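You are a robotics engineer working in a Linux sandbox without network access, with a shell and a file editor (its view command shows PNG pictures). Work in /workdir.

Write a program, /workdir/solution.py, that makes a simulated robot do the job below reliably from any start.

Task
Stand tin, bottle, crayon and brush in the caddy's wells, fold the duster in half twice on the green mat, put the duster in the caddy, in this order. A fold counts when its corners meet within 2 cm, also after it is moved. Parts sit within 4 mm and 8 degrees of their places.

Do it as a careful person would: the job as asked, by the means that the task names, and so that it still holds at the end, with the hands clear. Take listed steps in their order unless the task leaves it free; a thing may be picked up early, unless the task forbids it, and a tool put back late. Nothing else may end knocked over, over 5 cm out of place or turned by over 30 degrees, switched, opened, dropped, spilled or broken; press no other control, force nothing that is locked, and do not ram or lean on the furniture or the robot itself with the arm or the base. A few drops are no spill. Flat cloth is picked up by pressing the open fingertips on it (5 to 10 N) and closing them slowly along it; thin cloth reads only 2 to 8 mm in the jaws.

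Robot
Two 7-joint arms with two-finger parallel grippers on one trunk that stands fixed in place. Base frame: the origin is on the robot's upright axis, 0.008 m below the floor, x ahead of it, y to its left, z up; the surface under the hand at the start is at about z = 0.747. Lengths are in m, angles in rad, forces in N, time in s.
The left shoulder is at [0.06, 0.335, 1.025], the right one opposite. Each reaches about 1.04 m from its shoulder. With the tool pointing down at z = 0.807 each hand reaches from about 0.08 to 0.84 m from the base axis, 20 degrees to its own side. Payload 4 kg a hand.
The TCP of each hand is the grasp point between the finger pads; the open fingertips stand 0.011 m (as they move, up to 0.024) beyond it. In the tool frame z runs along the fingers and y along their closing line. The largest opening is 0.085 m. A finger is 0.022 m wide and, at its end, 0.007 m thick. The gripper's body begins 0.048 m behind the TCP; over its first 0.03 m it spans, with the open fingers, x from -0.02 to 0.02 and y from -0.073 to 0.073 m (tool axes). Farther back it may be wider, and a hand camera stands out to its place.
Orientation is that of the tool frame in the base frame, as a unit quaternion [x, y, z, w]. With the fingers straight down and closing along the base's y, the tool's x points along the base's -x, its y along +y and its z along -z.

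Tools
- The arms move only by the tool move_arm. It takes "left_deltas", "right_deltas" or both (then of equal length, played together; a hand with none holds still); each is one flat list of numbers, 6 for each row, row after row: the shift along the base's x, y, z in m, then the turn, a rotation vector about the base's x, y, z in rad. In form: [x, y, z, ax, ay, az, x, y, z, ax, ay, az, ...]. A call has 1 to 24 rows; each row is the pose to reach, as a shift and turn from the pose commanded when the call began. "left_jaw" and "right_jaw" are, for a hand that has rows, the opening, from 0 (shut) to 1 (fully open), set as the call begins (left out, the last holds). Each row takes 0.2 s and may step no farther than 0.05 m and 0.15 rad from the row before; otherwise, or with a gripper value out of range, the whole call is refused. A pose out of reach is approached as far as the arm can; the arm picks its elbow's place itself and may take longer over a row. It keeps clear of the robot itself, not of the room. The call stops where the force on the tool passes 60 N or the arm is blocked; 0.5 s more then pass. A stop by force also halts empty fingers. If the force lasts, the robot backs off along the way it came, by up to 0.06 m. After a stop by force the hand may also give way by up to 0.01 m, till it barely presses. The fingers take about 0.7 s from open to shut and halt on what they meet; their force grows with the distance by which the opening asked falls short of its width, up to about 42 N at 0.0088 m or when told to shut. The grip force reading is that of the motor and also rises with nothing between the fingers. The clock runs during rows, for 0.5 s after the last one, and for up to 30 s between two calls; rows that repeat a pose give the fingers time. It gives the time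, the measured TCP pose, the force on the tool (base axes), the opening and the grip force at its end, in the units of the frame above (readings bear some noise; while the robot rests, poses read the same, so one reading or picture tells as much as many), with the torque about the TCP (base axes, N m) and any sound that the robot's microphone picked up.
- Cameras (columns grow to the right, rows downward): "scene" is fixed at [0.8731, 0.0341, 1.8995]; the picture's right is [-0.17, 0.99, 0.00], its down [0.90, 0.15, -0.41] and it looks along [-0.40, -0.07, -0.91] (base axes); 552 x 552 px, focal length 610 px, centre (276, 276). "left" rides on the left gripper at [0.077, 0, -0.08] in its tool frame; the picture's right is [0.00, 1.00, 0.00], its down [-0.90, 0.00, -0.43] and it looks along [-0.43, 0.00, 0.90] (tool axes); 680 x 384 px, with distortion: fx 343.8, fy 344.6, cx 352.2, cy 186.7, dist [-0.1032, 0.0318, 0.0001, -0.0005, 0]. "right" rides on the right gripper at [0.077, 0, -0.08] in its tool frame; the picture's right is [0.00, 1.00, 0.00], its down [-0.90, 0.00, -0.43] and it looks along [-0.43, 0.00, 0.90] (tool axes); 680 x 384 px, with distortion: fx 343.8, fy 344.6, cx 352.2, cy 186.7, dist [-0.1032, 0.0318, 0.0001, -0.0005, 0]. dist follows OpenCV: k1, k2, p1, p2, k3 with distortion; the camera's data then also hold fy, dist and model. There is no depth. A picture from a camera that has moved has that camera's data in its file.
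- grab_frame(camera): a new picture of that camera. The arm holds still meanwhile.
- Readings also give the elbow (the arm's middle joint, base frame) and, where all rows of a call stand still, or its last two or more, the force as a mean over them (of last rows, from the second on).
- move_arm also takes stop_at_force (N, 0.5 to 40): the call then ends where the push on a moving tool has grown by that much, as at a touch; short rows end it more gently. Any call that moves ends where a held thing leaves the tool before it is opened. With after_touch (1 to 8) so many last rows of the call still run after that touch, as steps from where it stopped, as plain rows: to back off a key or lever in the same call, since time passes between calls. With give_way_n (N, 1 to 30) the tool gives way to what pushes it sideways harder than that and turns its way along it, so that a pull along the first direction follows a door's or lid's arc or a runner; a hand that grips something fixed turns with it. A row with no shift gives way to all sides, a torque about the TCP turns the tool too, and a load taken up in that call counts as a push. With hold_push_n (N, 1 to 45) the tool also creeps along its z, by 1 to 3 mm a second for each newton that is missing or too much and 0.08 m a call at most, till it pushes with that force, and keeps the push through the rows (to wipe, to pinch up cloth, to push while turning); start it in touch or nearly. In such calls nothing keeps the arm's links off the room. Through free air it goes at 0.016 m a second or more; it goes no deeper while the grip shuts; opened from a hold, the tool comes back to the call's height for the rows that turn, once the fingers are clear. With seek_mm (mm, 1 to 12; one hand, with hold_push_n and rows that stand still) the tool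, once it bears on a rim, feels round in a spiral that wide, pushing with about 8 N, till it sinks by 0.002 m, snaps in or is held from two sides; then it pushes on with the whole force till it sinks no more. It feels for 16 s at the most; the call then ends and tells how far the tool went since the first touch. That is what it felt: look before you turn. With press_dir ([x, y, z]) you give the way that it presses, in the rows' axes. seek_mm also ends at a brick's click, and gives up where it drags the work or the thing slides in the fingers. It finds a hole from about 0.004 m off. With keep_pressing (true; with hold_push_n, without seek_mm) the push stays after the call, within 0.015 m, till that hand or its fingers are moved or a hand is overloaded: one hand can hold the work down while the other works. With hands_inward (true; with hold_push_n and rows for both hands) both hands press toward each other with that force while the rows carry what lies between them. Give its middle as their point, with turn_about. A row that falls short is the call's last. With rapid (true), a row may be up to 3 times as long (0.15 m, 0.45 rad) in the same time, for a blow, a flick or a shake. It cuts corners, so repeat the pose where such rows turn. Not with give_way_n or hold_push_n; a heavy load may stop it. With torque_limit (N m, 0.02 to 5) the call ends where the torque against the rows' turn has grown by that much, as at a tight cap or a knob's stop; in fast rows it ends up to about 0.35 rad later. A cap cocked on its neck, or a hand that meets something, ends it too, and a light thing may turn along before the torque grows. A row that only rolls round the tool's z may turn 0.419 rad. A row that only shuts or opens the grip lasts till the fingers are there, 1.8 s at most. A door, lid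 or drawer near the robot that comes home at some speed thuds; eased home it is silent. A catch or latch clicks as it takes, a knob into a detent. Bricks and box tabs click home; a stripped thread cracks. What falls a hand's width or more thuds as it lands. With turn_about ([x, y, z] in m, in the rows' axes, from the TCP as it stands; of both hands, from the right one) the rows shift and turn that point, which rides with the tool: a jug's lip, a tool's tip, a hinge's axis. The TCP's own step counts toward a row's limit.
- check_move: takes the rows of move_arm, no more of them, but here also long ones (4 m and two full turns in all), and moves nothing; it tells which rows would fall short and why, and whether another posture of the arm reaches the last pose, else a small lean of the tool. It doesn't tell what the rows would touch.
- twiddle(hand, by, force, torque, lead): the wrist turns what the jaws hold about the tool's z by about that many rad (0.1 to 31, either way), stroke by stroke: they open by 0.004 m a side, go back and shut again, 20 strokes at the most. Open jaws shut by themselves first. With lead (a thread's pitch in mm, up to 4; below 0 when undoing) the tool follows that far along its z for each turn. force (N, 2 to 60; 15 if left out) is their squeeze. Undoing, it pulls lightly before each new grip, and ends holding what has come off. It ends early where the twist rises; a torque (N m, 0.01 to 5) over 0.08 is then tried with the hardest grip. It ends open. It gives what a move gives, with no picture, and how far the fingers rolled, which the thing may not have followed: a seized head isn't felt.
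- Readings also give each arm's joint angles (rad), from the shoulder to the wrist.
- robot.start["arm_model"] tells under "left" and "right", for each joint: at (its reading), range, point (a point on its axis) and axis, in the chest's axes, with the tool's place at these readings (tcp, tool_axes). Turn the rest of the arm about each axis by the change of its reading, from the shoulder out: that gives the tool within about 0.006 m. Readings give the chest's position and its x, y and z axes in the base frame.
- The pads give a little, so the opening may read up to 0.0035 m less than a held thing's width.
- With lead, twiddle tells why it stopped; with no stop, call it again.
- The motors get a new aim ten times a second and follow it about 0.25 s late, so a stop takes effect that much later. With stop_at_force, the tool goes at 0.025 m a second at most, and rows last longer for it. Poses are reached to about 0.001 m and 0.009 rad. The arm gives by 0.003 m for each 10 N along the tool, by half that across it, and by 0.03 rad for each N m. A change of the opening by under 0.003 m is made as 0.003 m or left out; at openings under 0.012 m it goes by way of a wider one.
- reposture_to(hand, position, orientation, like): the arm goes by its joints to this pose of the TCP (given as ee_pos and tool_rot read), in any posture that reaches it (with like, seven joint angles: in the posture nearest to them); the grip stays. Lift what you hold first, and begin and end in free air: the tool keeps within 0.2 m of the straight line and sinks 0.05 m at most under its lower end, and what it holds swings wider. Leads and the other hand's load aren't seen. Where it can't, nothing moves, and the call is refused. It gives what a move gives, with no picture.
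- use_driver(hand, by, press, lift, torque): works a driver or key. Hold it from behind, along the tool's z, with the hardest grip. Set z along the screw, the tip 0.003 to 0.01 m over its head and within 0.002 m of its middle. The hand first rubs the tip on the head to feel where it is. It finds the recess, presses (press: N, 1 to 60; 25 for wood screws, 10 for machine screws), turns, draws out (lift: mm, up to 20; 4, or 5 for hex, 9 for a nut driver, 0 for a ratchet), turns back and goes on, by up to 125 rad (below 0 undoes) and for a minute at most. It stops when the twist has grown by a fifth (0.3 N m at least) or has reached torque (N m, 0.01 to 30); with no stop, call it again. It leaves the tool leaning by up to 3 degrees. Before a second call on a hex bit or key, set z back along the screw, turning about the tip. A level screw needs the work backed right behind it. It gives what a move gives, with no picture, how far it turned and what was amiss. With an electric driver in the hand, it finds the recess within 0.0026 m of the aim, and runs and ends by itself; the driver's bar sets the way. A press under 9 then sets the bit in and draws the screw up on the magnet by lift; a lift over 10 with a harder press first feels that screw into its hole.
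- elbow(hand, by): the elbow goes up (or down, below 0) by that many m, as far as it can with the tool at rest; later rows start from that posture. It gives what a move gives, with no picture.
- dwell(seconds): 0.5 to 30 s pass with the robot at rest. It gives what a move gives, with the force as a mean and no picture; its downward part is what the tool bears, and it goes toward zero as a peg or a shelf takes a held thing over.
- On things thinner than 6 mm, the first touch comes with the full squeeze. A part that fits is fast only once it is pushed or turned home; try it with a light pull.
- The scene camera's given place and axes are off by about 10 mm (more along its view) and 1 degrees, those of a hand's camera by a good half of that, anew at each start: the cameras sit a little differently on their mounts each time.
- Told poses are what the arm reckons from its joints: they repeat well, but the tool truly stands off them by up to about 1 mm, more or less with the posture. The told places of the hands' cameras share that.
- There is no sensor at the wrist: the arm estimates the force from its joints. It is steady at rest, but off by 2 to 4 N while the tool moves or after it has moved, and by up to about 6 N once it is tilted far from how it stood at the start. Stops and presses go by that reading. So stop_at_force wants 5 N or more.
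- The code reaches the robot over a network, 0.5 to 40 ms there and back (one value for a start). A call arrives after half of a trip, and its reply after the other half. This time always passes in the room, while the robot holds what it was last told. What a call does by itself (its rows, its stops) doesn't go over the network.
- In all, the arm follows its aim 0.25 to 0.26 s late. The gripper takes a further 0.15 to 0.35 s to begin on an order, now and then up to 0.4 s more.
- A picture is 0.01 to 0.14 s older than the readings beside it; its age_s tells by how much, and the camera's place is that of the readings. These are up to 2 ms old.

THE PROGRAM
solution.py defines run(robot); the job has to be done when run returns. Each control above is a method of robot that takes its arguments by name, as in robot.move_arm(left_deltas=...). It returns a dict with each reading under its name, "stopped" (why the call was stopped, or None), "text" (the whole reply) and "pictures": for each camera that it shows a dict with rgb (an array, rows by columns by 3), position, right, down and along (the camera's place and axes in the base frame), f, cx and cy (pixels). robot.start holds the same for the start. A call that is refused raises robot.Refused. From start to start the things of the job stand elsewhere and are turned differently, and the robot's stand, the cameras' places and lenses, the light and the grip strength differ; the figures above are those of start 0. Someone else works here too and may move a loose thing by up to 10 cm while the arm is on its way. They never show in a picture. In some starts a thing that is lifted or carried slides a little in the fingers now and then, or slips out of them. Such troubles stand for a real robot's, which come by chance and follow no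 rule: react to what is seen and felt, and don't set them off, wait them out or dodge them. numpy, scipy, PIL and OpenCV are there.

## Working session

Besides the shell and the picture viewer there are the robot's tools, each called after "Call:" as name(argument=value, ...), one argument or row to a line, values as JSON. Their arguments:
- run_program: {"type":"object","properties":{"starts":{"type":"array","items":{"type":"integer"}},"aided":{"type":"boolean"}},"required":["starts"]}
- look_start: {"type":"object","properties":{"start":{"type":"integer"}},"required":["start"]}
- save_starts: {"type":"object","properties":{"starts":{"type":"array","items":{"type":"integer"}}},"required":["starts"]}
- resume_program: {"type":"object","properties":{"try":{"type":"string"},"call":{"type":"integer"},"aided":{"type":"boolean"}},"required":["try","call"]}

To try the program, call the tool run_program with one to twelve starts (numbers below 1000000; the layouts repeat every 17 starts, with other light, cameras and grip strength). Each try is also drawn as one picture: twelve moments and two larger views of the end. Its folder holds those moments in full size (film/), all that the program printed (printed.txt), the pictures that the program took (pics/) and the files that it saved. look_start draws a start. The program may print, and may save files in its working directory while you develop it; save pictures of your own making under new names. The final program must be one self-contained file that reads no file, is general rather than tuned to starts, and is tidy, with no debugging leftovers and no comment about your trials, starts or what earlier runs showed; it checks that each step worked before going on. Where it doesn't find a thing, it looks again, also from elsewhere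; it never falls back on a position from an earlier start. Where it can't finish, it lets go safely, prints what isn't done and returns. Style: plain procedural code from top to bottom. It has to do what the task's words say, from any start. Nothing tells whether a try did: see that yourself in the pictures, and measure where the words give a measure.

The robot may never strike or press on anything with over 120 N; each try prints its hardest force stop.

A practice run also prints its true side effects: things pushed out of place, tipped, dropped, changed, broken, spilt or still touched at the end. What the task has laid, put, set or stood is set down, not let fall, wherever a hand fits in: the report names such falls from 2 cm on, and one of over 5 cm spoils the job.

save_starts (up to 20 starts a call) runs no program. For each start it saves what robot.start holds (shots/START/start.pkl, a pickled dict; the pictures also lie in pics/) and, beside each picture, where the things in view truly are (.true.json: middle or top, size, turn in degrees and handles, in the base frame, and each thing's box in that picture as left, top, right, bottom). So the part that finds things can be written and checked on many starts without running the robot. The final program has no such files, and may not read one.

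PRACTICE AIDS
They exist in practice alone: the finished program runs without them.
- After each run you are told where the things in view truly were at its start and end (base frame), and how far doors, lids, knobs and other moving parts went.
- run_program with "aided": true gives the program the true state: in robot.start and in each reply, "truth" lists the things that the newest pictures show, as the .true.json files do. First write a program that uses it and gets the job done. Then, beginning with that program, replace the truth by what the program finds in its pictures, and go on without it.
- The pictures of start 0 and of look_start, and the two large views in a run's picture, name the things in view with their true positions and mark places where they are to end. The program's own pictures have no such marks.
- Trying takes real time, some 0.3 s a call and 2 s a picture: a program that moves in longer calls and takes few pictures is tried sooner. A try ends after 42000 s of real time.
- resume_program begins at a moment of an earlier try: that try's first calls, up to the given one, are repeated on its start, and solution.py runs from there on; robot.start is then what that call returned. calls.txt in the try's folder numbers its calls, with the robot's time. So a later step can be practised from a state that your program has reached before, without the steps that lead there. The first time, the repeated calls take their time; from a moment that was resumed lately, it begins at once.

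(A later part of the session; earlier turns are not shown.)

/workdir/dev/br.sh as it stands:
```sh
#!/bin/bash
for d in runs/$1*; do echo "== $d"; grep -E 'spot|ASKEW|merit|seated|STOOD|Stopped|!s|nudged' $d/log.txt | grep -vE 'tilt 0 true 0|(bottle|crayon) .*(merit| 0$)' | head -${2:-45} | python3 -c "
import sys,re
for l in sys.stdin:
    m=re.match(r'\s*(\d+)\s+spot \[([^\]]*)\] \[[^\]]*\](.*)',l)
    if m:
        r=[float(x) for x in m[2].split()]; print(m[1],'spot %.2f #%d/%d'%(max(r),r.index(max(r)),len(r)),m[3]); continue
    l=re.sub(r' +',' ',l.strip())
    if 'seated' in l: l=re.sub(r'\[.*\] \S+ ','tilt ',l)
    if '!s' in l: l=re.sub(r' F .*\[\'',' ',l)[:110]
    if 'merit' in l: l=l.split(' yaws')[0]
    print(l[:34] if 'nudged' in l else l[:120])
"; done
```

Call:
run_program(
  starts=[260,261,263,266,267,269],
  aided=true,
)

```text
start 260: the program ran to its end; ended at 620 s after 380 calls; force stops 0; side effects: none; picture: runs/146_start260/film.png
truly, at the start (base frame, m): caddy middle [0.691, -0.337, 0.754], turned -108.0 degrees; wax tin middle [0.711, -0.089, 0.756], turned 138.0 degrees; oil bottle middle [0.523, -0.134, 0.781], turned 33.0 degrees; filler crayon middle [0.466, -0.216, 0.774], turned 11.0 degrees; buffing brush middle [0.465, -0.054, 0.758], turned -159.0 degrees; duster middle [0.574, 0.148, 0.759], its own corners [[0.695, 0.167, 0.745], [0.602, 0.155, 0.742], [0.468, 0.046, 0.742], [0.599, 0.199, 0.742]], 25% lying open; green mat top [0.73, -0.123, 0.741], turned 88.0 degrees; caddy top [0.659, -0.327, 0.746], turned 72.0 degrees; scrap tray middle [0.535, 0.375, 0.752], turned -92.0 degrees; cherry insert middle [0.518, 0.519, 0.778], turned -92.0 degrees; cherry insert middle [0.568, 0.517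, 0.778], turned -92.0 degrees
truly, at the end (base frame, m): caddy middle [0.69, -0.337, 0.754], turned -108.0 degrees; wax tin middle [0.816, -0.294, 0.775], turned -109.0 degrees; oil bottle middle [0.523, -0.134, 0.781], turned 33.0 degrees; filler crayon middle [0.466, -0.216, 0.774], turned 11.0 degrees; buffing brush middle [0.465, -0.054, 0.758], turned -159.0 degrees; duster middle [0.574, 0.148, 0.759], its own corners [[0.695, 0.167, 0.745], [0.602, 0.155, 0.742], [0.468, 0.046, 0.742], [0.599, 0.199, 0.742]], 25% lying open; green mat top [0.73, -0.123, 0.741], turned 88.0 degrees; caddy top [0.659, -0.327, 0.746], turned 72.0 degrees; long divider middle [0.518, -0.685, 0.757], turned -92.0 degrees; scrap tray middle [0.535, 0.375, 0.752], turned -92.0 degrees
Traceback (most recent call last):
  File "solution.py", line 2283, in run
    stand_thing(name)
    ~~~~~~~~~~~^^^^^^
  File "solution.py", line 1300, in stand_thing
    raise RuntimeError(f"the {name} would not go into its well")
RuntimeError: the tin would not go into its well

start 261: the program ran to its end; ended at 324 s after 195 calls; force stops 0; side effects: none; picture: runs/146_start261/film.png
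truly, at the start (base frame, m): caddy middle [0.56, -0.394, 0.757], turned -94.0 degrees; wax tin middle [0.687, -0.182, 0.758], turned 175.0 degrees; oil bottle middle [0.567, -0.223, 0.783], turned -139.0 degrees; filler crayon middle [0.671, -0.087, 0.777], turned -92.0 degrees; buffing brush middle [0.472, -0.118, 0.76], turned -67.0 degrees; duster middle [0.602, 0.101, 0.765], its own corners [[0.708, 0.139, 0.747], [0.63, 0.099, 0.744], [0.484, 0.029, 0.744], [0.631, 0.167, 0.744]], 24% lying open; green mat top [0.725, -0.088, 0.744], turned 87.0 degrees; caddy top [0.527, -0.392, 0.749], turned 86.0 degrees; drawer pull middle [0.436, -0.62, 0.765], turned -93.0 degrees; scrap tray middle [0.532, 0.412, 0.755], turned -93.0 degrees; short divider middle [0.637, -0.599, 0.759], turned -93.0 degrees; long divider middle [0.51, -0.649, 0.759], turned -93.0 degrees; short divider middle [0.635, -0.641, 0.759], turned -93.0 degrees
truly, at the end (base frame, m): caddy middle [0.56, -0.394, 0.757], turned -94.0 degrees; wax tin middle [0.68, -0.32, 0.77], turned -46.0 degrees; oil bottle middle [0.676, -0.383, 0.795], turned -115.0 degrees; filler crayon middle [0.673, -0.437, 0.789], turned -175.0 degrees; buffing brush middle [0.668, -0.491, 0.772], turned 176.0 degrees; duster middle [0.602, 0.101, 0.765], its own corners [[0.708, 0.139, 0.747], [0.63, 0.099, 0.744], [0.484, 0.029, 0.744], [0.631, 0.167, 0.744]], 24% lying open; green mat top [0.725, -0.088, 0.744], turned 87.0 degrees; caddy top [0.527, -0.392, 0.749], turned 86.0 degrees; drawer pull middle [0.436, -0.62, 0.765], turned -93.0 degrees; drawer pull middle [0.433, -0.68, 0.765], turned -93.0 degrees; cherry insert middle [0.515, 0.555, 0.781], turned -93.0 degrees; long divider middle [0.51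, -0.649, 0.759], turned -93.0 degrees; scrap tray middle [0.532, 0.412, 0.755], turned -93.0 degrees

start 263: the program ran to its end; ended at 425 s after 245 calls; force stops 0; side effects: none; picture: runs/146_start263/film.png
truly, at the start (base frame, m): caddy middle [0.536, -0.235, 0.746], turned -89.0 degrees; wax tin middle [0.401, -0.064, 0.747], turned -117.0 degrees; oil bottle middle [0.626, -0.057, 0.772], turned -116.0 degrees; filler crayon middle [0.646, 0.094, 0.766], turned -62.0 degrees; buffing brush middle [0.727, -0.075, 0.749], turned 85.0 degrees; duster middle [0.57, 0.241, 0.752], its own corners [[0.655, 0.319, 0.734], [0.579, 0.268, 0.733], [0.515, 0.105, 0.733], [0.53, 0.306, 0.733]], 26% lying open; green mat top [0.682, 0.086, 0.733], turned 93.0 degrees; caddy top [0.503, -0.235, 0.738], turned 91.0 degrees; drawer pull middle [0.442, -0.471, 0.754], turned -87.0 degrees; short divider middle [0.641, -0.432, 0.748], turned -87.0 degrees; long divider middle [0.518, -0.492, 0.748], turned -87.0 degrees; short divider middle [0.643, -0.474, 0.748], turned -87.0 degrees; drawer pull middle [0.445, -0.531, 0.754], turned -87.0 degrees; drawer side middle [0.645, -0.516, 0.761], turned -87.0 degrees; scrap tray middle [0.445, 0.566, 0.744], turned -87.0 degrees
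truly, at the end (base frame, m): caddy middle [0.536, -0.234, 0.746], turned -89.0 degrees; wax tin middle [0.65, -0.151, 0.759], turned -130.0 degrees; oil bottle middle [0.651, -0.215, 0.784], turned -101.0 degrees; filler crayon middle [0.651, -0.266, 0.778], turned -43.0 degrees; buffing brush middle [0.652, -0.323, 0.761], turned 1.0 degrees; duster middle [0.57, 0.241, 0.752], its own corners [[0.655, 0.319, 0.734], [0.579, 0.268, 0.733], [0.515, 0.105, 0.733], [0.53, 0.306, 0.733]], 26% lying open; green mat top [0.682, 0.086, 0.733], turned 93.0 degrees; caddy top [0.503, -0.235, 0.738], turned 91.0 degrees; drawer pull middle [0.445, -0.531, 0.754], turned -87.0 degrees; drawer pull middle [0.442, -0.471, 0.754], turned -87.0 degrees; scrap tray middle [0.445, 0.566, 0.744], turned -87.0 degrees; drawer end middle [0.434, -0.741, 0.761], turned -87.0 degrees; long divider middle [0.518, -0.492, 0.748], turned -87.0 degrees; drawer face middle [0.497, -0.738, 0.758], turned -87.0 degrees

start 266: the program ran to its end; ended at 725 s after 384 calls; force stops 0; side effects: none; picture: runs/146_start266/film.png
truly, at the start (base frame, m): caddy middle [0.739, -0.236, 0.756], turned -71.0 degrees; wax tin middle [0.421, 0.064, 0.758], turned 0.0 degrees; oil bottle middle [0.43, -0.052, 0.783], turned 67.0 degrees; filler crayon middle [0.477, -0.167, 0.776], turned 15.0 degrees; buffing brush middle [0.591, -0.015, 0.76], turned 123.0 degrees; duster middle [0.468, 0.251, 0.763], its own corners [[0.587, 0.304, 0.746], [0.49, 0.256, 0.744], [0.387, 0.123, 0.744], [0.452, 0.325, 0.744]], 28% lying open; green mat top [0.702, 0.046, 0.743], turned 99.0 degrees; caddy top [0.708, -0.247, 0.748], turned 109.0 degrees
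truly, at the end (base frame, m): caddy middle [0.739, -0.236, 0.756], turned -71.0 degrees; wax tin middle [0.823, -0.123, 0.776], turned -25.0 degrees; oil bottle middle [0.43, -0.052, 0.783], turned 67.0 degrees; filler crayon middle [0.477, -0.167, 0.776], turned 15.0 degrees; buffing brush middle [0.591, -0.015, 0.76], turned 123.0 degrees; duster middle [0.468, 0.251, 0.763], its own corners [[0.587, 0.304, 0.746], [0.49, 0.256, 0.744], [0.387, 0.123, 0.744], [0.452, 0.325, 0.744]], 28% lying open; green mat top [0.702, 0.046, 0.743], turned 99.0 degrees; caddy top [0.708, -0.247, 0.748], turned 109.0 degrees; cherry insert middle [0.316, 0.625, 0.781], turned -81.0 degrees; cherry insert middle [0.365, 0.633, 0.781], turned -81.0 degrees; cherry insert middle [0.414, 0.641, 0.781], turned -81.0 degrees; cherry insert middle [0.464, 0.649, 0.781], turned -81.0 degrees; scrap tray middle [0.411, 0.495, 0.754], turned -81.0 degrees; shelf unit middle [0.552, 0.655, 0.791], turned -81.0 degrees; long divider middle [0.606, -0.547, 0.759], turned -81.0 degrees
Traceback (most recent call last):
  File "solution.py", line 2283, in run
    stand_thing(name)
    ~~~~~~~~~~~^^^^^^
  File "solution.py", line 1300, in stand_thing
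    raise RuntimeError(f"the {name} would not go into its well")
RuntimeError: the tin would not go into its well

start 267: the program ran to its end; ended at 536 s after 307 calls; force stops 0; side effects: none; picture: runs/146_start267/film.png
truly, at the start (base frame, m): caddy middle [0.495, -0.105, 0.753], turned -176.0 degrees; wax tin middle [0.352, 0.119, 0.754], turned 85.0 degrees; oil bottle middle [0.624, 0.196, 0.779], turned 50.0 degrees; filler crayon middle [0.407, 0.155, 0.773], turned 40.0 degrees; buffing brush middle [0.576, 0.114, 0.756], turned -164.0 degrees; duster middle [0.473, 0.398, 0.761], its own corners [[0.573, 0.458, 0.74], [0.492, 0.406, 0.74], [0.38, 0.27, 0.74], [0.473, 0.454, 0.74]], 27% lying open; green mat top [0.607, 0.163, 0.74], turned 98.0 degrees; caddy top [0.493, -0.072, 0.745], turned 4.0 degrees; short divider middle [0.619, -0.356, 0.755], turned -82.0 degrees; short divider middle [0.625, -0.398, 0.755], turned -82.0 degrees; drawer pull middle [0.425, -0.415, 0.761], turned -82.0 degrees; long divider middle [0.503, -0.429, 0.755], turned -82.0 degrees; drawer side middle [0.631, -0.44, 0.768], turned -82.0 degrees; scrap tray middle [0.323, 0.616, 0.751], turned -82.0 degrees; drawer side middle [0.638, -0.485, 0.768], turned -82.0 degrees
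truly, at the end (base frame, m): caddy middle [0.496, -0.105, 0.753], turned -175.0 degrees; wax tin middle [0.587, -0.21, 0.766], turned 121.0 degrees; oil bottle middle [0.524, -0.217, 0.791], turned 42.0 degrees; filler crayon middle [0.472, -0.221, 0.785], turned 1.0 degrees; buffing brush middle [0.415, -0.225, 0.768], turned 95.0 degrees; duster middle [0.473, 0.398, 0.761], its own corners [[0.573, 0.458, 0.74], [0.492, 0.406, 0.74], [0.38, 0.27, 0.74], [0.473, 0.454, 0.74]], 27% lying open; green mat top [0.607, 0.163, 0.74], turned 98.0 degrees; caddy top [0.494, -0.072, 0.745], turned 5.0 degrees; scrap tray middle [0.323, 0.616, 0.751], turned -82.0 degrees; drawer pull middle [0.425, -0.415, 0.761], turned -82.0 degrees; shelf unit middle [0.466, 0.773, 0.788], turned -82.0 degrees; long divider middle [0.503, -0.429, 0.755], turned -82.0 degrees
Traceback (most recent call last):
  File "solution.py", line 2283, in run
    stand_thing(name)
    ~~~~~~~~~~~^^^^^^
  File "solution.py", line 1292, in stand_thing
    sent, done = to_well, bring_thing(hand, name, width, end, to_well)
                          ~~~~~~~~~~~^^^^^^^^^^^^^^^^^^^^^^^^^^^^^^^^^
  File "solution.py", line 1265, in bring_thing
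    done = arrived and to_well and insert_thing(hand, name, held, width, sight)
                                   ~~~~~~~~~~~~^^^^^^^^^^^^^^^^^^^^^^^^^^^^^^^^
  File "solution.py", line 2301, in insert_thing
    if S['now']['time'] > 520: raise RuntimeError('limit')
                               ^^^^^^^^^^^^^^^^^^^^^^^^^^^
RuntimeError: limit

start 269: the program ran to its end; ended at 354 s after 212 calls; force stops 0; side effects: none; picture: runs/146_start269/film.png
truly, at the start (base frame, m): caddy middle [0.692, -0.29, 0.751], turned -11.0 degrees; wax tin middle [0.488, -0.149, 0.752], turned -149.0 degrees; oil bottle middle [0.649, -0.07, 0.777], turned -156.0 degrees; filler crayon middle [0.474, 0.109, 0.771], turned 91.0 degrees; buffing brush middle [0.451, 0.057, 0.754], turned -105.0 degrees; duster middle [0.573, 0.192, 0.757], its own corners [[0.699, 0.209, 0.739], [0.6, 0.187, 0.738], [0.451, 0.108, 0.738], [0.581, 0.237, 0.775]], 19% lying open; green mat top [0.655, 0.008, 0.738], turned 87.0 degrees; caddy top [0.686, -0.322, 0.743], turned 169.0 degrees; short divider middle [0.561, -0.503, 0.753], turned -93.0 degrees; short divider middle [0.558, -0.545, 0.753], turned -93.0 degrees; drawer pull middle [0.359, -0.522, 0.758], turned -93.0 degrees; long divider middle [0.433, -0.551, 0.753], turned -93.0 degrees; scrap tray middle [0.468, 0.509, 0.749], turned -93.0 degrees; drawer side middle [0.556, -0.588, 0.766], turned -93.0 degrees
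truly, at the end (base frame, m): caddy middle [0.691, -0.29, 0.751], turned -11.0 degrees; wax tin middle [0.635, -0.165, 0.764], turned -129.0 degrees; oil bottle middle [0.696, -0.174, 0.789], turned -171.0 degrees; filler crayon middle [0.747, -0.185, 0.783], turned 18.0 degrees; buffing brush middle [0.803, -0.195, 0.766], turned 79.0 degrees; duster middle [0.573, 0.192, 0.757], its own corners [[0.699, 0.209, 0.739], [0.6, 0.187, 0.738], [0.456, 0.102, 0.738], [0.581, 0.237, 0.775]], 19% lying open; green mat top [0.655, 0.008, 0.738], turned 87.0 degrees; caddy top [0.685, -0.322, 0.743], turned 169.0 degrees; drawer pull middle [0.356, -0.581, 0.758], turned -93.0 degrees; drawer pull middle [0.359, -0.522, 0.758], turned -93.0 degrees; cherry insert middle [0.403, 0.656, 0.775], turned -93.0 degrees; long divider middle [0.433, -0.551, 0.753], turned -93.0 degrees; cherry insert middle [0.453, 0.653, 0.775], turned -93.0 degrees; cherry insert middle [0.503, 0.65, 0.775], turned -93.0 degrees; scrap tray middle [0.468, 0.509, 0.749], turned -93.0 degrees; drawer end middle [0.323, -0.79, 0.766], turned -93.0 degrees
```

```bash
cd /workdir; dev/br.sh 146
```

```text
== runs/146_start260
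14 tin 82.7 right True merit 7.7 lean 0.3
17 ASKEW tin [ -11 -5 -741]
18 seated? tin 1.0 0.94 1.0 tilt 21
19 seated? tin 0.78 0.82 1.0 tilt 21
19 seated by touch True 6
20 spot 0.46 #17/22  err [-2  5 -5] tilt 26 true 21
20 nudged [-0.13 -0.99 -0. ] 136.7
20 nudged [-0.13 -0.99 -0. ] 143.3
21 seated? tin 1.0 0.94 1.0 tilt 20
22 seated? tin 0.95 0.86 1.0 tilt 20
22 seated by touch True 6
23 spot 0.48 #19/20  err [-3  2  1] tilt 30 true 20
23 tin 161.9 right True merit 6.68 lean 0.6
25 seated? tin 1.0 0.94 1.0 tilt 20
26 seated? tin 0.92 0.81 1.0 tilt 20
26 seated by touch True 6
27 spot 0.67 #18/20  err [-3  1  3] tilt 33 true 20
27 tin 184.6 right True merit 6.64 lean 0.6
30 ASKEW tin [ 3 -8 -741]
31 seated? tin 0.52 0.45 1.0 tilt 24
32 seated? tin 0.81 0.98 1.0 tilt 24
32 seated by touch True 10
33 spot 0.51 #19/24  err [ 1 -8 11] tilt 28 true 24
33 tin 234.2 right True merit 6.71 lean 0.6
35 seated? tin 0.56 0.47 1.0 tilt 24
36 seated? tin 0.85 0.98 1.0 tilt 24
36 seated by touch True 10
37 spot 0.56 #17/22  err [ 2 -2  6] tilt 30 true 24
37 nudged [ 0.47 -0.88 -0. ] 265.1
37 nudged [ 0.47 -0.88 -0. ] 269.7
38 seated? tin 0.55 0.49 1.0 tilt 24
39 seated? tin 0.86 0.98 1.0 tilt 24
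39 seated by touch True 10
40 spot 0.55 #18/19  err [ 0 -6  9] tilt 26 true 23
40 tin 285.4 right True merit 6.96 lean 0.45
43 seated? tin 0.58 0.51 1.0 tilt 24
44 seated? tin 0.82 0.98 1.0 tilt 24
44 seated by touch True 10
45 spot 0.56 #18/21  err [ 0 -7 11] tilt 28 true 23
45 tin 312.7 right True merit 6.72 lean 0.6
48 seated? tin 0.54 0.47 1.0 tilt 23
49 seated? tin 0.77 0.99 1.0 tilt 23
49 seated by touch True 11
50 spot 0.48 #19/21  err [ 0 -7 10] tilt 26 true 23
50 tin 341.1 right True merit 6.97 lean 0.45
== runs/146_start261
14 tin 83.1 right True merit 8.0 lean 0.0
16 spot 0.01 #0/17  NONE true [0.645, -0.238, 0.758] 177.0 0
19 tin 101.8 right True merit 7.96 lean 0.0
22 ASKEW tin [ 8 6 -744]
23 seated? tin 0.55 0.42 1.0 tilt 32
24 seated? tin 0.71 0.95 1.0 tilt 32
25 spot 0.50 #18/23  err [ 2 -2  3] tilt 33 true 32
25 tin 133.8 right True merit 7.65 lean 0.3
28 ASKEW tin [ 3 5 -744]
28 !short [ 0.713 -0.305 0.939] 160.0 right [0.7031, -0.312, 0.8922] right hand out of reach, approached as fa
29 seated? tin 0.91 0.83 1.0 tilt 0
29 seated by touch True 0
42 brush 227.1 right True merit 7.94 lean 0.0
45 ASKEW brush [ 2 5 -744]
46 seated? brush 0.85 0.99 1.0 tilt 19
46 seated by touch True 11
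47 spot 0.49 #20/21  err [0 0 0] tilt 21 true 19
47 brush 265.4 right True merit 1.9 lean 0.45
50 ASKEW brush [ -9 6 -744]
51 seated? brush 0.52 0.31 0.58 tilt 0
52 seated? brush 0.65 0.84 1.0 tilt 0
53 brush 301.5 right True merit 7.88 lean 0.0
58 seated? brush 0.94 0.99 1.0 tilt 0
58 STOOD 321.4
== runs/146_start263
14 tin 82.2 right True merit 8.0 lean 0.0
17 ASKEW tin [ -3 -15 -733]
18 seated? tin 0.47 0.39 1.0 tilt 25
19 seated? tin 0.7 0.52 1.0 tilt 25
20 spot 0.57 #20/21  err [ 3 -1  6] tilt 41 true 25
20 tin 117.0 right True merit 7.45 lean 0.3
22 seated? tin 0.48 0.4 1.0 tilt 25
23 seated? tin 0.71 0.52 1.0 tilt 25
24 spot 0.37 #17/20  err [ 3 -2  7] tilt 42 true 25
24 tin 140.4 right True merit 7.43 lean 0.3
27 seated? tin 0.55 0.37 1.0 tilt 23
28 seated? tin 0.64 0.62 1.0 tilt 23
29 spot 0.54 #18/20  err [ 3 -2  8] tilt 42 true 23
29 tin 169.7 right True merit 7.43 lean 0.3
32 seated? tin 0.48 0.28 1.0 tilt 22
33 seated? tin 0.93 0.99 1.0 tilt 22
33 seated by touch True 11
34 spot 0.43 #19/20  err [ 3 -2  9] tilt 42 true 21
34 tin 204.7 right True merit 7.43 lean 0.3
37 seated? tin 0.53 0.53 1.0 tilt 20
38 seated? tin 0.99 0.99 1.0 tilt 20
38 seated by touch True 10
39 spot 0.64 #17/21  err [4 0 6] tilt 37 true 20
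39 tin 239.8 right True merit 7.55 lean 0.3
42 seated? tin 0.89 0.84 1.0 tilt 0
42 seated by touch True 0
55 brush 326.7 right True merit 7.75 lean 0.15
58 ASKEW brush [ 3 6 -733]
59 seated? brush 0.98 0.99 1.0 tilt 20
59 seated by touch True 11
60 spot 0.45 #20/22  err [ 1 -1 -1] tilt 21 true 20
60 brush 361.8 right True merit 1.79 lean 0.15
63 ASKEW brush [ 0 -7 -733]
64 seated? brush 0.87 0.95 1.0 tilt 19
64 seated by touch True 11
65 spot 0.55 #9/12  err [ 0  0 -2] tilt 18 true 19
65 brush 397.4 right True merit 1.7 lean 0.0
68 !stop 410.4 right [0.6476, -0.3234, 0.8524] stopped in row 9 (right hand): the held thing left the tool; th
69 seated? brush 0.98 0.97 1.0 tilt 0
69 seated by touch True 1
69 STOOD 421.4
== runs/146_start266
14 tin 82.4 right True merit 7.7 lean 0.3
17 ASKEW tin [ -8 2 -743]
18 seated? tin 0.51 0.59 1.0 tilt 22
19 seated? tin 0.73 0.9 1.0 tilt 22
19 seated by touch True 8
20 spot 0.73 #19/24  err [1 2 2] tilt 30 true 21
20 nudged [-0.08 -1. -0. ] 136.8 r
20 nudged [-0.08 -1. -0. ] 141.3 r
21 seated? tin 0.52 0.62 1.0 tilt 21
22 seated? tin 0.71 0.83 1.0 tilt 21
23 spot 0.71 #19/24  err [-1  0  6] tilt 34 true 21
23 nudged [ 0.22 -0.98 -0. ] 165.2
23 nudged [ 0.22 -0.98 -0. ] 169.7
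24 seated? tin 0.5 0.62 1.0 tilt 21
25 seated? tin 0.81 0.84 1.0 tilt 21
25 seated by touch True 8
26 spot 0.50 #24/25  err [1 3 1] tilt 29 true 21
26 nudged [-0.11 -0.99 -0. ] 199.4
26 nudged [-0.11 -0.99 -0. ] 204.1
27 seated? tin 0.52 0.6 1.0 tilt 21
28 seated? tin 0.9 0.99 1.0 tilt 21
28 seated by touch True 8
29 spot 0.71 #17/24  err [1 3 2] tilt 37 true 20
29 nudged [-0.02 -1. -0. ] 234.3 r
29 nudged [-0.02 -1. -0. ] 238.9 r
30 seated? tin 0.56 0.64 1.0 tilt 20
31 seated? tin 0.9 0.98 1.0 tilt 20
31 seated by touch True 8
32 spot 0.72 #19/24  err [-1  4  0] tilt 35 true 20
32 nudged [ 0.22 -0.98 -0. ] 269.3
32 nudged [ 0.22 -0.98 -0. ] 273.8
33 seated? tin 0.59 0.67 1.0 tilt 20
34 seated? tin 0.89 0.96 1.0 tilt 20
34 seated by touch True 8
35 spot 0.71 #20/24  err [0 4 1] tilt 37 true 20
35 nudged [-0.05 -1. -0. ] 306.5 r
35 nudged [-0.05 -1. -0. ] 311.0 r
36 seated? tin 1.0 0.94 1.0 tilt 20
37 seated? tin 0.9 0.97 1.0 tilt 20
37 seated by touch True 8
38 spot 0.71 #17/24  err [0 5 0] tilt 37 true 19
38 nudged [-0.03 -1. -0. ] 341.0 r
38 nudged [-0.03 -1. -0. ] 345.5 r
39 seated? tin 1.0 0.94 1.0 tilt 19
40 seated? tin 0.9 0.99 1.0 tilt 19
== runs/146_start267
14 tin 87.8 right True merit 8.0 lean 0.0
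16 spot 0.01 #1/17  NONE true [0.311, 0.041, 0.754] 89.0 0
19 tin 104.9 right True merit 8.0 lean 0.0
22 ASKEW tin [ 0 3 -740]
23 seated? tin 0.77 0.85 1.0 tilt 20
23 seated by touch True 9
24 spot 0.57 #5/8  err [-1  1 -1] tilt 19 true 20
24 tin 144.2 right True merit 7.78 lean 0.15
27 ASKEW tin [ 6 -3 -740]
28 seated? tin 0.66 0.56 1.0 tilt 23
29 seated? tin 0.5 0.49 1.0 tilt 23
30 spot 0.43 #17/18  err [1 3 2] tilt 33 true 23
30 tin 176.7 right True merit 7.58 lean 0.3
32 seated? tin 0.66 0.57 1.0 tilt 23
33 seated? tin 0.5 0.51 1.0 tilt 23
34 spot 0.51 #17/18  err [1 1 2] tilt 28 true 23
34 tin 198.8 right True merit 7.55 lean 0.3
36 !stop 213.2 right [0.5844, -0.2208, 0.803] stopped in row 4 (right hand): the held thing left the tool; the
37 seated? tin 1.0 0.99 1.0 tilt 20
37 seated by touch True 11
38 spot 0.42 #17/18  err [ 9 -9 17] tilt 27 true 20
38 tin 230.8 right True merit 7.59 lean 0.15
40 seated? tin 1.0 0.99 1.0 tilt 20
40 seated by touch True 11
41 spot 0.15 #0/17  NONE true [0.581, -0.212, 0.773] 120.0 20
44 spot 0.55 #17/19  err [ 2 -1  8] tilt 39 true 20
44 tin 266.6 right True merit 7.49 lean 0.3
46 seated? tin 1.0 0.99 1.0 tilt 20
46 seated by touch True 10
47 spot 0.45 #17/19  err [ 9 -9 16] tilt 25 true 20
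47 tin 292.3 right True merit 7.63 lean 0.15
50 seated? tin 1.0 0.99 1.0 tilt 18
50 seated by touch True 11
51 spot 0.59 #18/21  err [ 3 -1  7] tilt 35 true 18
51 tin 321.4 right True merit 7.58 lean 0.3
54 seated? tin 1.0 0.99 1.0 tilt 0
54 seated by touch True 0
67 brush 409.9 right True merit 7.96 lean 0.0
70 ASKEW brush [ 8 4 -740]
71 seated? brush 0.71 0.34 0.58 tilt 0
72 seated? brush 0.42 0.14 0.53 tilt 0
73 brush 447.6 right True merit 8.0 lean 0.0
76 ASKEW brush [ 0 3 -740]
77 seated? brush 0.53 0.54 1.0 tilt 18
78 seated? brush 0.54 0.61 0.98 tilt 18
== runs/146_start269
14 tin 82.6 right True merit 8.0 lean 0.0
17 ASKEW tin [ -4 -4 -738]
18 seated? tin 0.96 0.7 1.0 tilt 0
18 seated by touch True 0
25 spot 0.56 #0/5  err [0 0 0] tilt 4 true 4
31 brush 174.3 right True merit 7.62 lean 0.3
34 ASKEW brush [ -3 -2 -738]
35 seated? brush 0.4 0.28 0.61 tilt 37
38 seated? brush 0.59 0.34 0.56 tilt 37
39 spot 0.28 #9/20  err [0 0 9] tilt 101 true 37
39 brush 215.3 right False merit 7.54 lean 0.3
41 seated? brush 0.43 0.27 0.61 tilt 37
42 seated? brush 0.56 0.31 0.55 tilt 37
43 spot 0.45 #20/21  err [-1  2 -3] tilt 43 true 37
43 brush 231.8 right False merit 5.87 lean 0.3
47 brush 258.6 right True merit 7.61 lean 0.3
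50 ASKEW brush [ -1 -6 -738]
51 seated? brush 0.85 0.91 1.0 tilt 19
51 seated by touch True 10
52 spot 0.54 #20/24  err [ 1  5 -8] tilt 11 true 19
52 brush 295.3 right False merit 4.21 lean 0.6
56 brush 325.8 right True merit 7.69 lean 0.3
61 seated? brush 0.84 0.99 1.0 tilt 0
61 STOOD 350.4
```

```bash
cd /workdir; ls dev; cat dev/clean.sh dev/mk.sh; cat dev/c_things.py
```

```text
a_motion.py
b_vision.py
br.sh
c_things.py
cal.pkl
chk.py
clean.sh
count
d_stand.py
dv.py
e1.py
e2.py
e3.py
e_sight.py
f1.py
f_cloth.py
fan.py
full.py
g_air.py
g_spread.py
h_fold.py
held.pkl
hh.py
jaws.py
l.sh
last.sh
layouts.pkl
m0.png
m1.png
m2.png
mc.py
meas.py
mk.sh
mkstate.py
mont.py
off.py
off2.py
old_f_cloth3.txt
old_f_spread.txt
old_g_spread.txt
old_g_spread2.txt
old_h_fold.txt
old_h_fold2.txt
old_h_fold3.txt
ov.py
pv.py
q.sh
r.sh
raw.py
rp
rp.py
s.py
sh.py
st
sub.py
t.png
t1.py
t2.py
t3.py
t4.py
t5.py
t6.py
t7.py
t8.py
t9.py
tag.py
tile.py
unused.py
v.sh
v2.py
w.sh
x_dbg.py
y1.py
y10.py
y11.py
y12.py
y13.py
y14.py
y15.py
y16.py
y17.py
y18.py
y19.py
y2.py
y20.py
y21.py
y22.py
y23.py
y24.py
y25.py
y26.py
y3.py
y4.py
y5.py
y6.py
y7.py
y8.py
y9.py
z_run.py
zoom.py
#!/bin/bash
cd /workdir; cat dev/[a-h]_*.py dev/z_run.py | grep -v '# DBG' > solution.py; python3 -m py_compile solution.py; python3 dev/chk.py; python3 dev/unused.py; wc -l solution.py; date
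#!/bin/bash
cd /workdir; rm -rf dev/count; mkdir dev/count; cat dev/[a-h]_*.py dev/x_dbg.py ${1:-dev/z_run.py} > solution.py; python3 -m py_compile solution.py; python3 dev/chk.py; date


# ---------------------------------------------------------------- finding the four things

def facing(thing, eye, points):
    """Which of these points on the thing it doesn't itself hide from the eye (all in its own axes)."""
    heights, radii, _ = zip(*thing["profile"])
    path = points[:, None] + unit(eye - points)[:, None] * np.arange(0.0015, 0.06, 0.002)[:, None]
    out = np.linalg.norm(np.maximum(np.abs(path[..., :2]) - thing["core"], 0), axis=-1)
    inside = (out < np.interp(path[..., 2], heights, radii) - 0.0002) & (path[..., 2] > 0.0002) & (path[..., 2] < heights[-1] - 0.0002)
    return ~inside.any(1) & (points[:, 2] >= thing.get("sunk", 0.0))


def shape(thing):
    """The thing's rings, one for each profile row, and points spread over its coloured bands."""
    if "rings" not in thing:
        rows = thing["profile"]
        thing["rings"] = [outline(*thing["core"], radius, height, 0.003) for height, radius, _ in rows]
        thing["paint"] = {}
        for (z0, r0, colour), (z1, r1, _) in zip(rows, rows[1:]):
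            for part in (0.3, 0.7):
                band = outline(*thing["core"], r0 + part * (r1 - r0), z0 + part * (z1 - z0), 0.006)[0]
                thing["paint"].setdefault(colour, []).extend(band)
        for part in (0.35, 0.75):
            for end in (0, -1):
                thing["paint"].setdefault(rows[end][2], []).extend(thing["rings"][end][0][::2] * [part, part, 1])
        thing["paint"] = {colour: np.array(points) for colour, points in thing["paint"].items()}
    return thing["rings"], thing["paint"]


def body(thing, pose):
    """Points all over the thing in this pose (foot, axes)."""
    return pose[0] + np.vstack([ring[::3] for ring, _ in shape(thing)[0]]) @ pose[1].T


def middle_of(thing, pose):
    return pose[0] + pose[1][:, 2] * thing["profile"][-1][0] / 2


def flanks(thing, eye):
    """The lines, each from one profile row to the next, along which the thing's sides turn away from the eye."""
    rows, lines = thing["profile"], []
    for corner in np.unique([[x * thing["core"][0], y * thing["core"][1], 0] for x in (-1, 1) for y in (-1, 1)], axis=0):
        for (z0, r0, _), (z1, r1, _) in zip(rows, rows[1:]):
            cosine = (r0 + (r1 - r0) / (z1 - z0) * (eye[2] - z0)) / np.hypot(*(eye - corner)[:2])
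            outs = [heading(bearing(eye - corner) + side * np.arccos(cosine)) for side in (-1, 1) if abs(cosine) < 0.9]
            lines += [(corner + r0 * out + z0 * UP, corner + r1 * out + z1 * UP) for out in outs if (out * corner >= 0).all()]
    return lines


def thing_edges(thing, eye, up):
    """Points and tangents of the edges that show from the eye, all in the thing's own axes; low bare metal mirrors the mat."""
    rows, rings = thing["profile"], shape(thing)[0]
    points, tangents = [], []
    for i, (ring, along) in enumerate(rings):
        outside = np.cross(along, UP)
        sides = [-UP if j < 0 else UP if j == len(rows) - 1 else
                 outside * (rows[j + 1][0] - rows[j][0]) - UP * (rows[j + 1][1] - rows[j][1]) for j in (i - 1, i)]
        below, above = [((eye - ring) * side).sum(1) > 0 for side in sides]
        shows = (below | above) if i in (0, len(rows) - 1) or rows[i][2] != rows[i - 1][2] else (below != above)
        points += list(ring[shows])
        tangents += list(along[shows])
    for low, high in flanks(thing, eye) if abs(up[2]) < 0.7 or not any(thing["core"]) else []:
        for part in np.arange(0.0015, high[2] - low[2], 0.003) / (high[2] - low[2]):
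            points.append(low + part * (high - low))
            tangents.append(unit(high - low))
    points, tangents = np.array(points), np.array(tangents)
    keep = facing(thing, eye, points)
    if rows[-1][2] == "metal":
        keep &= (points[:, 2] >= rows[1][0]) & (points[:, 2] <= rows[2][0]) | (points @ up > up[2] * rows[-1][0] / 2 + 0.008)
    return points[keep], tangents[keep]


def contrast_image(view):
    if "lab" not in view:
        view["lab"] = cv2.cvtColor(view["rgb"].astype(np.float32) / 255, cv2.COLOR_RGB2Lab)
    return view["lab"]


def likeness(view, thing, feet, axes):
    """How much the picture looks like the thing with its foot at each of these nearby places, and how much of it is in view."""
    middle = feet.mean(0)
    eye = (camera_pose(view)[0] - middle) @ axes
    centre = axes[:, 2] * thing["profile"][-1][0] / 2
    shifts = (project(view, feet + centre) - project(view, middle + centre))[:, None]
    points, tangents = thing_edges(thing, eye, axes[2])
    pixels, normals = picture_normals(view, middle + points[::2] @ axes.T, tangents[::2] @ axes.T)
    across = normals * max(2.0, 0.002 * view["f"] / np.linalg.norm(eye))
    seen = sample(unhidden(view), pixels + shifts)
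    one_side, other_side = [sample(contrast_image(view), pixels + shifts + side * across) for side in (1, -1)]
    steps = np.linalg.norm(one_side - other_side, axis=-1)
    score = ((np.minimum(steps / 22, 1) * seen).sum(1) / np.maximum(seen.sum(1), 5)) ** 2
    rim = project(view, middle + points @ axes.T)
    for colour, points in shape(thing)[1].items():
        pixels = project(view, middle + points @ axes.T)
        mirrors_mat = (colour == "metal") & (points @ axes[2] < (points @ axes[2]).max() - 0.0015)
        pixels = pixels[facing(thing, eye, points) & ~mirrors_mat & (np.linalg.norm(pixels[:, None] - rim, axis=-1).min(1) > 1.6)]
        if len(pixels) > 2:
            pixels = pixels + shifts
            hits = sample(colours(view)[colour] * unhidden(view), pixels).sum(1)
            score = score * (0.1 + 0.9 * (hits + 1) / (sample(unhidden(view), pixels).sum(1) + 2)) ** 0.6
    return score, seen.mean(1)


def fit_thing(view, thing, pose, loose, frame=np.eye(3), reaches=(7, 4, 2.5, 2.5)):
    """Fit a pose (foot, axes) to the thing's edges; `loose` is how far it may shift along and turn about the frame's axes.

    Gives the pose and the share of the edges in view that were found."""
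    centre = middle_of(thing, pose)

    def moved(values):
        spin = turn(frame @ (values * loose)[3:])
        return centre + frame @ (values * loose)[:3] + spin @ (pose[0] - centre), spin @ pose[1]

    def misfit(values):
        foot, axes = moved(values)
        return np.r_[((project(view, foot + points[good] @ axes.T) - found[good]) * normals[good]).sum(1), np.tile(values, 4) * 0.3]

    values = np.zeros(6)
    for reach in reaches:
        foot, axes = moved(values)
        points, tangents = thing_edges(thing, (camera_pose(view)[0] - foot) @ axes, axes[2])
        pixels, normals = picture_normals(view, foot + points @ axes.T, tangents @ axes.T)
        found, size = find_edges(contrast_image(view), pixels, normals, reach)
        seen = sample(unhidden(view), pixels) > 0.99
        good = seen & (size > 4)
        if good.sum() < 10:
            return pose, 0.0
        values = least_squares(misfit, values, loss="cauchy", f_scale=reach / 4, max_nfev=15).x
    return moved(values), (np.abs(misfit(values)[:good.sum()]) < 1.5).sum() / max(seen.sum(), len(points) / 3)


def attitudes(thing, how):
    """The axes that the thing can have "standing", "fallen" or "leaning" over a rim, each with the height of its foot's middle."""
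    oblong = any(thing["core"])
    choices = [turn([0, 0, yaw]) for yaw in (np.arange(10) * np.pi / 10 if oblong else [0])]
    if how == "fallen":
        upturned = [axes @ turn([np.pi, 0, 0]) for axes in choices if thing["profile"][-1][0] < 0.04]
        choices = [turn([0, 0, yaw]) @ turn([np.pi / 2, 0, 0]) for yaw in np.arange(20) * np.pi / 10] + upturned
    elif how == "leaning":
        hinges = [heading(angle) for angle in np.linspace(0, 2 * np.pi, 4 if oblong else 12, endpoint=False)]
        choices = [axes @ turn(tilt * hinge) for axes in choices for hinge in hinges for tilt in (0.3, 0.6, 0.9)]
    return [(axes, -body(thing, (np.zeros(3), axes))[:, 2].min() - 0.008 * (how == "leaning")) for axes in choices]


def ground(points):
    """The height over the mat of what a thing would rest on at these places."""
    inner = local(S["caddy"], points)
    on_caddy = (np.abs(inner[..., :2]) < CADDY_HALF).all(-1)
    return np.where((np.abs((inner - TRAY)[..., :2]) < TRAY_HALF).all(-1), TRAY_FLOOR, on_caddy * CADDY_TOP)


def search_thing(views, thing, centres, how):
    """The likeliest poses of the thing within 4 cm of these places, best first, as (score, pose)."""
    found = []
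    for centre in centres:
        showing = [view for view in views if sample(unhidden(view), project(view, level_grid(centre, 0.041, 0.04, 0.02))).max() > 0]
        for axes, height in attitudes(thing, how) if showing else []:
            middles = level_grid(centre, 0.041, 0.0035, height).reshape(-1, 3)
            feet = middles + ground(middles)[:, None] * UP - middle_of(thing, (0, axes)) * [1, 1, 0]
            scores, seen = np.array([likeness(view, thing, feet, axes) for view in showing]).transpose(1, 0, 2)
            score = (scores * seen ** 3).sum(0) / np.maximum((seen ** 3).sum(0), 0.7)
            score *= on_mat(feet, -0.005)
            found.append((score.max(), (feet[score.argmax()], axes)))
    return sorted(found, key=lambda each: -each[0])


def mat_places():
    """Places that cover the part of the mat which the arms reach."""
    return placed(S["mat"], [[x, y, 0] for x in np.arange(-0.30, 0.2, 0.08) for y in np.arange(-0.4, 0.41, 0.08)])


def rate_thing(view, thing, pose):
    """The pose fitted where the thing rests, and how well it then agrees with the picture (0 to 1)."""
    fits = []
    for tilt, weight in ((0.0, 1.0), (0.04, 0.75)):
        fitted, share = fit_thing(view, thing, pose, np.array([0.01, 0.01, 0, tilt, tilt, 0.3]))
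        fits.append((weight * share ** 3 * likeness(view, thing, fitted[0][None], fitted[1])[0][0] ** 0.5, fitted))
        if not 0.06 < fits[0][0] < 0.5:
            break
    return max(fits, key=lambda fit: fit[0] * (fit[1][1][:, 2] @ pose[1][:, 2] > np.cos(0.15)))


def rate_leaning(view, thing, pose):
    """As rate_thing, for a thing whose height and tilt are only roughly known."""
    for _ in range(2):
        pose, share = fit_thing(view, thing, pose, np.array([0.01, 0.01, 0.006, 0.2, 0.2, 0.3]))
    return 0.75 * share ** 3 * likeness(view, thing, pose[0][None], pose[1])[0][0] ** 0.5, pose


def propped(thing, pose, slope):
    """A lying pose with the thing's top raised by this angle, as where it rests on a rim, and its lower end on the ground."""
    middle, spin = middle_of(thing, pose), turn(slope * np.cross(pose[1][:, 2], UP))
    foot, axes = middle + spin @ (pose[0] - middle), spin @ pose[1]
    lowest = min(body(thing, (foot, axes)), key=lambda point: point[2])
    return foot + at_height(lowest, min(ground(lowest), ground(middle))) - lowest, axes


def spot_thing(view, thing, near):
    """The pose of the thing where it stands, lies or leans near this place in a close picture, or None."""
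    fits = [(0.2, None)]
    for how in ("standing", "fallen"):
        if max(fit[0] for fit in fits) < 0.6:
            poses = [pose for _, pose in search_thing([view], thing, [near], how)[:4]]
            fits += [rate_thing(view, thing, pose) for pose in poses]
    best, found = max(fits, key=lambda fit: fit[0])
    if found is None or best < 0.45 and abs(found[1][2, 2]) < 0.5:
        fits += [rate_thing(view, thing, propped(thing, pose, slope))
                 for pose in poses[:2] for slope in (-0.38, -0.25, -0.13, 0.13, 0.25, 0.38)]
    if best < 0.45 and ground(level_grid(near, 0.041, 0.02, 0)).any():
        leaning = [rate_leaning(view, thing, pose) for _, pose in search_thing([view], thing, [near], "leaning")[:8]]
        fits += [fit for fit in leaning if fit[0] > 0.34]
        print('   leaning', np.round([f[0] for f in leaning], 2))  # DBG
    print('   spot', np.round([f[0] for f in fits[1:]], 2), (max(fits, key=lambda fit: fit[0])[1] or [np.zeros(1)])[0].round(3), tilt_of(max(fits, key=lambda fit: fit[0])[1], thing))  # DBG
    return max(fits, key=lambda fit: fit[0])[1]


def likely_places(views, thing, how):
    """Where on the mat the thing seems to be in these pictures, likeliest first."""
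    rated = [max((rate_thing(view, thing, pose) for view in views), key=lambda fit: fit[0]) + (score,)
             for score, pose in search_thing(views, thing, mat_places(), how)[:10] if score > 0.05]
    poses = []
    for _, pose, _ in sorted(rated, key=lambda each: -each[0] * each[2] ** 0.5):
        if all(np.linalg.norm(middle_of(thing, pose) - middle_of(thing, other)) > 0.03 for other in poses):
            poses.append(pose)
    return poses[:3]
```

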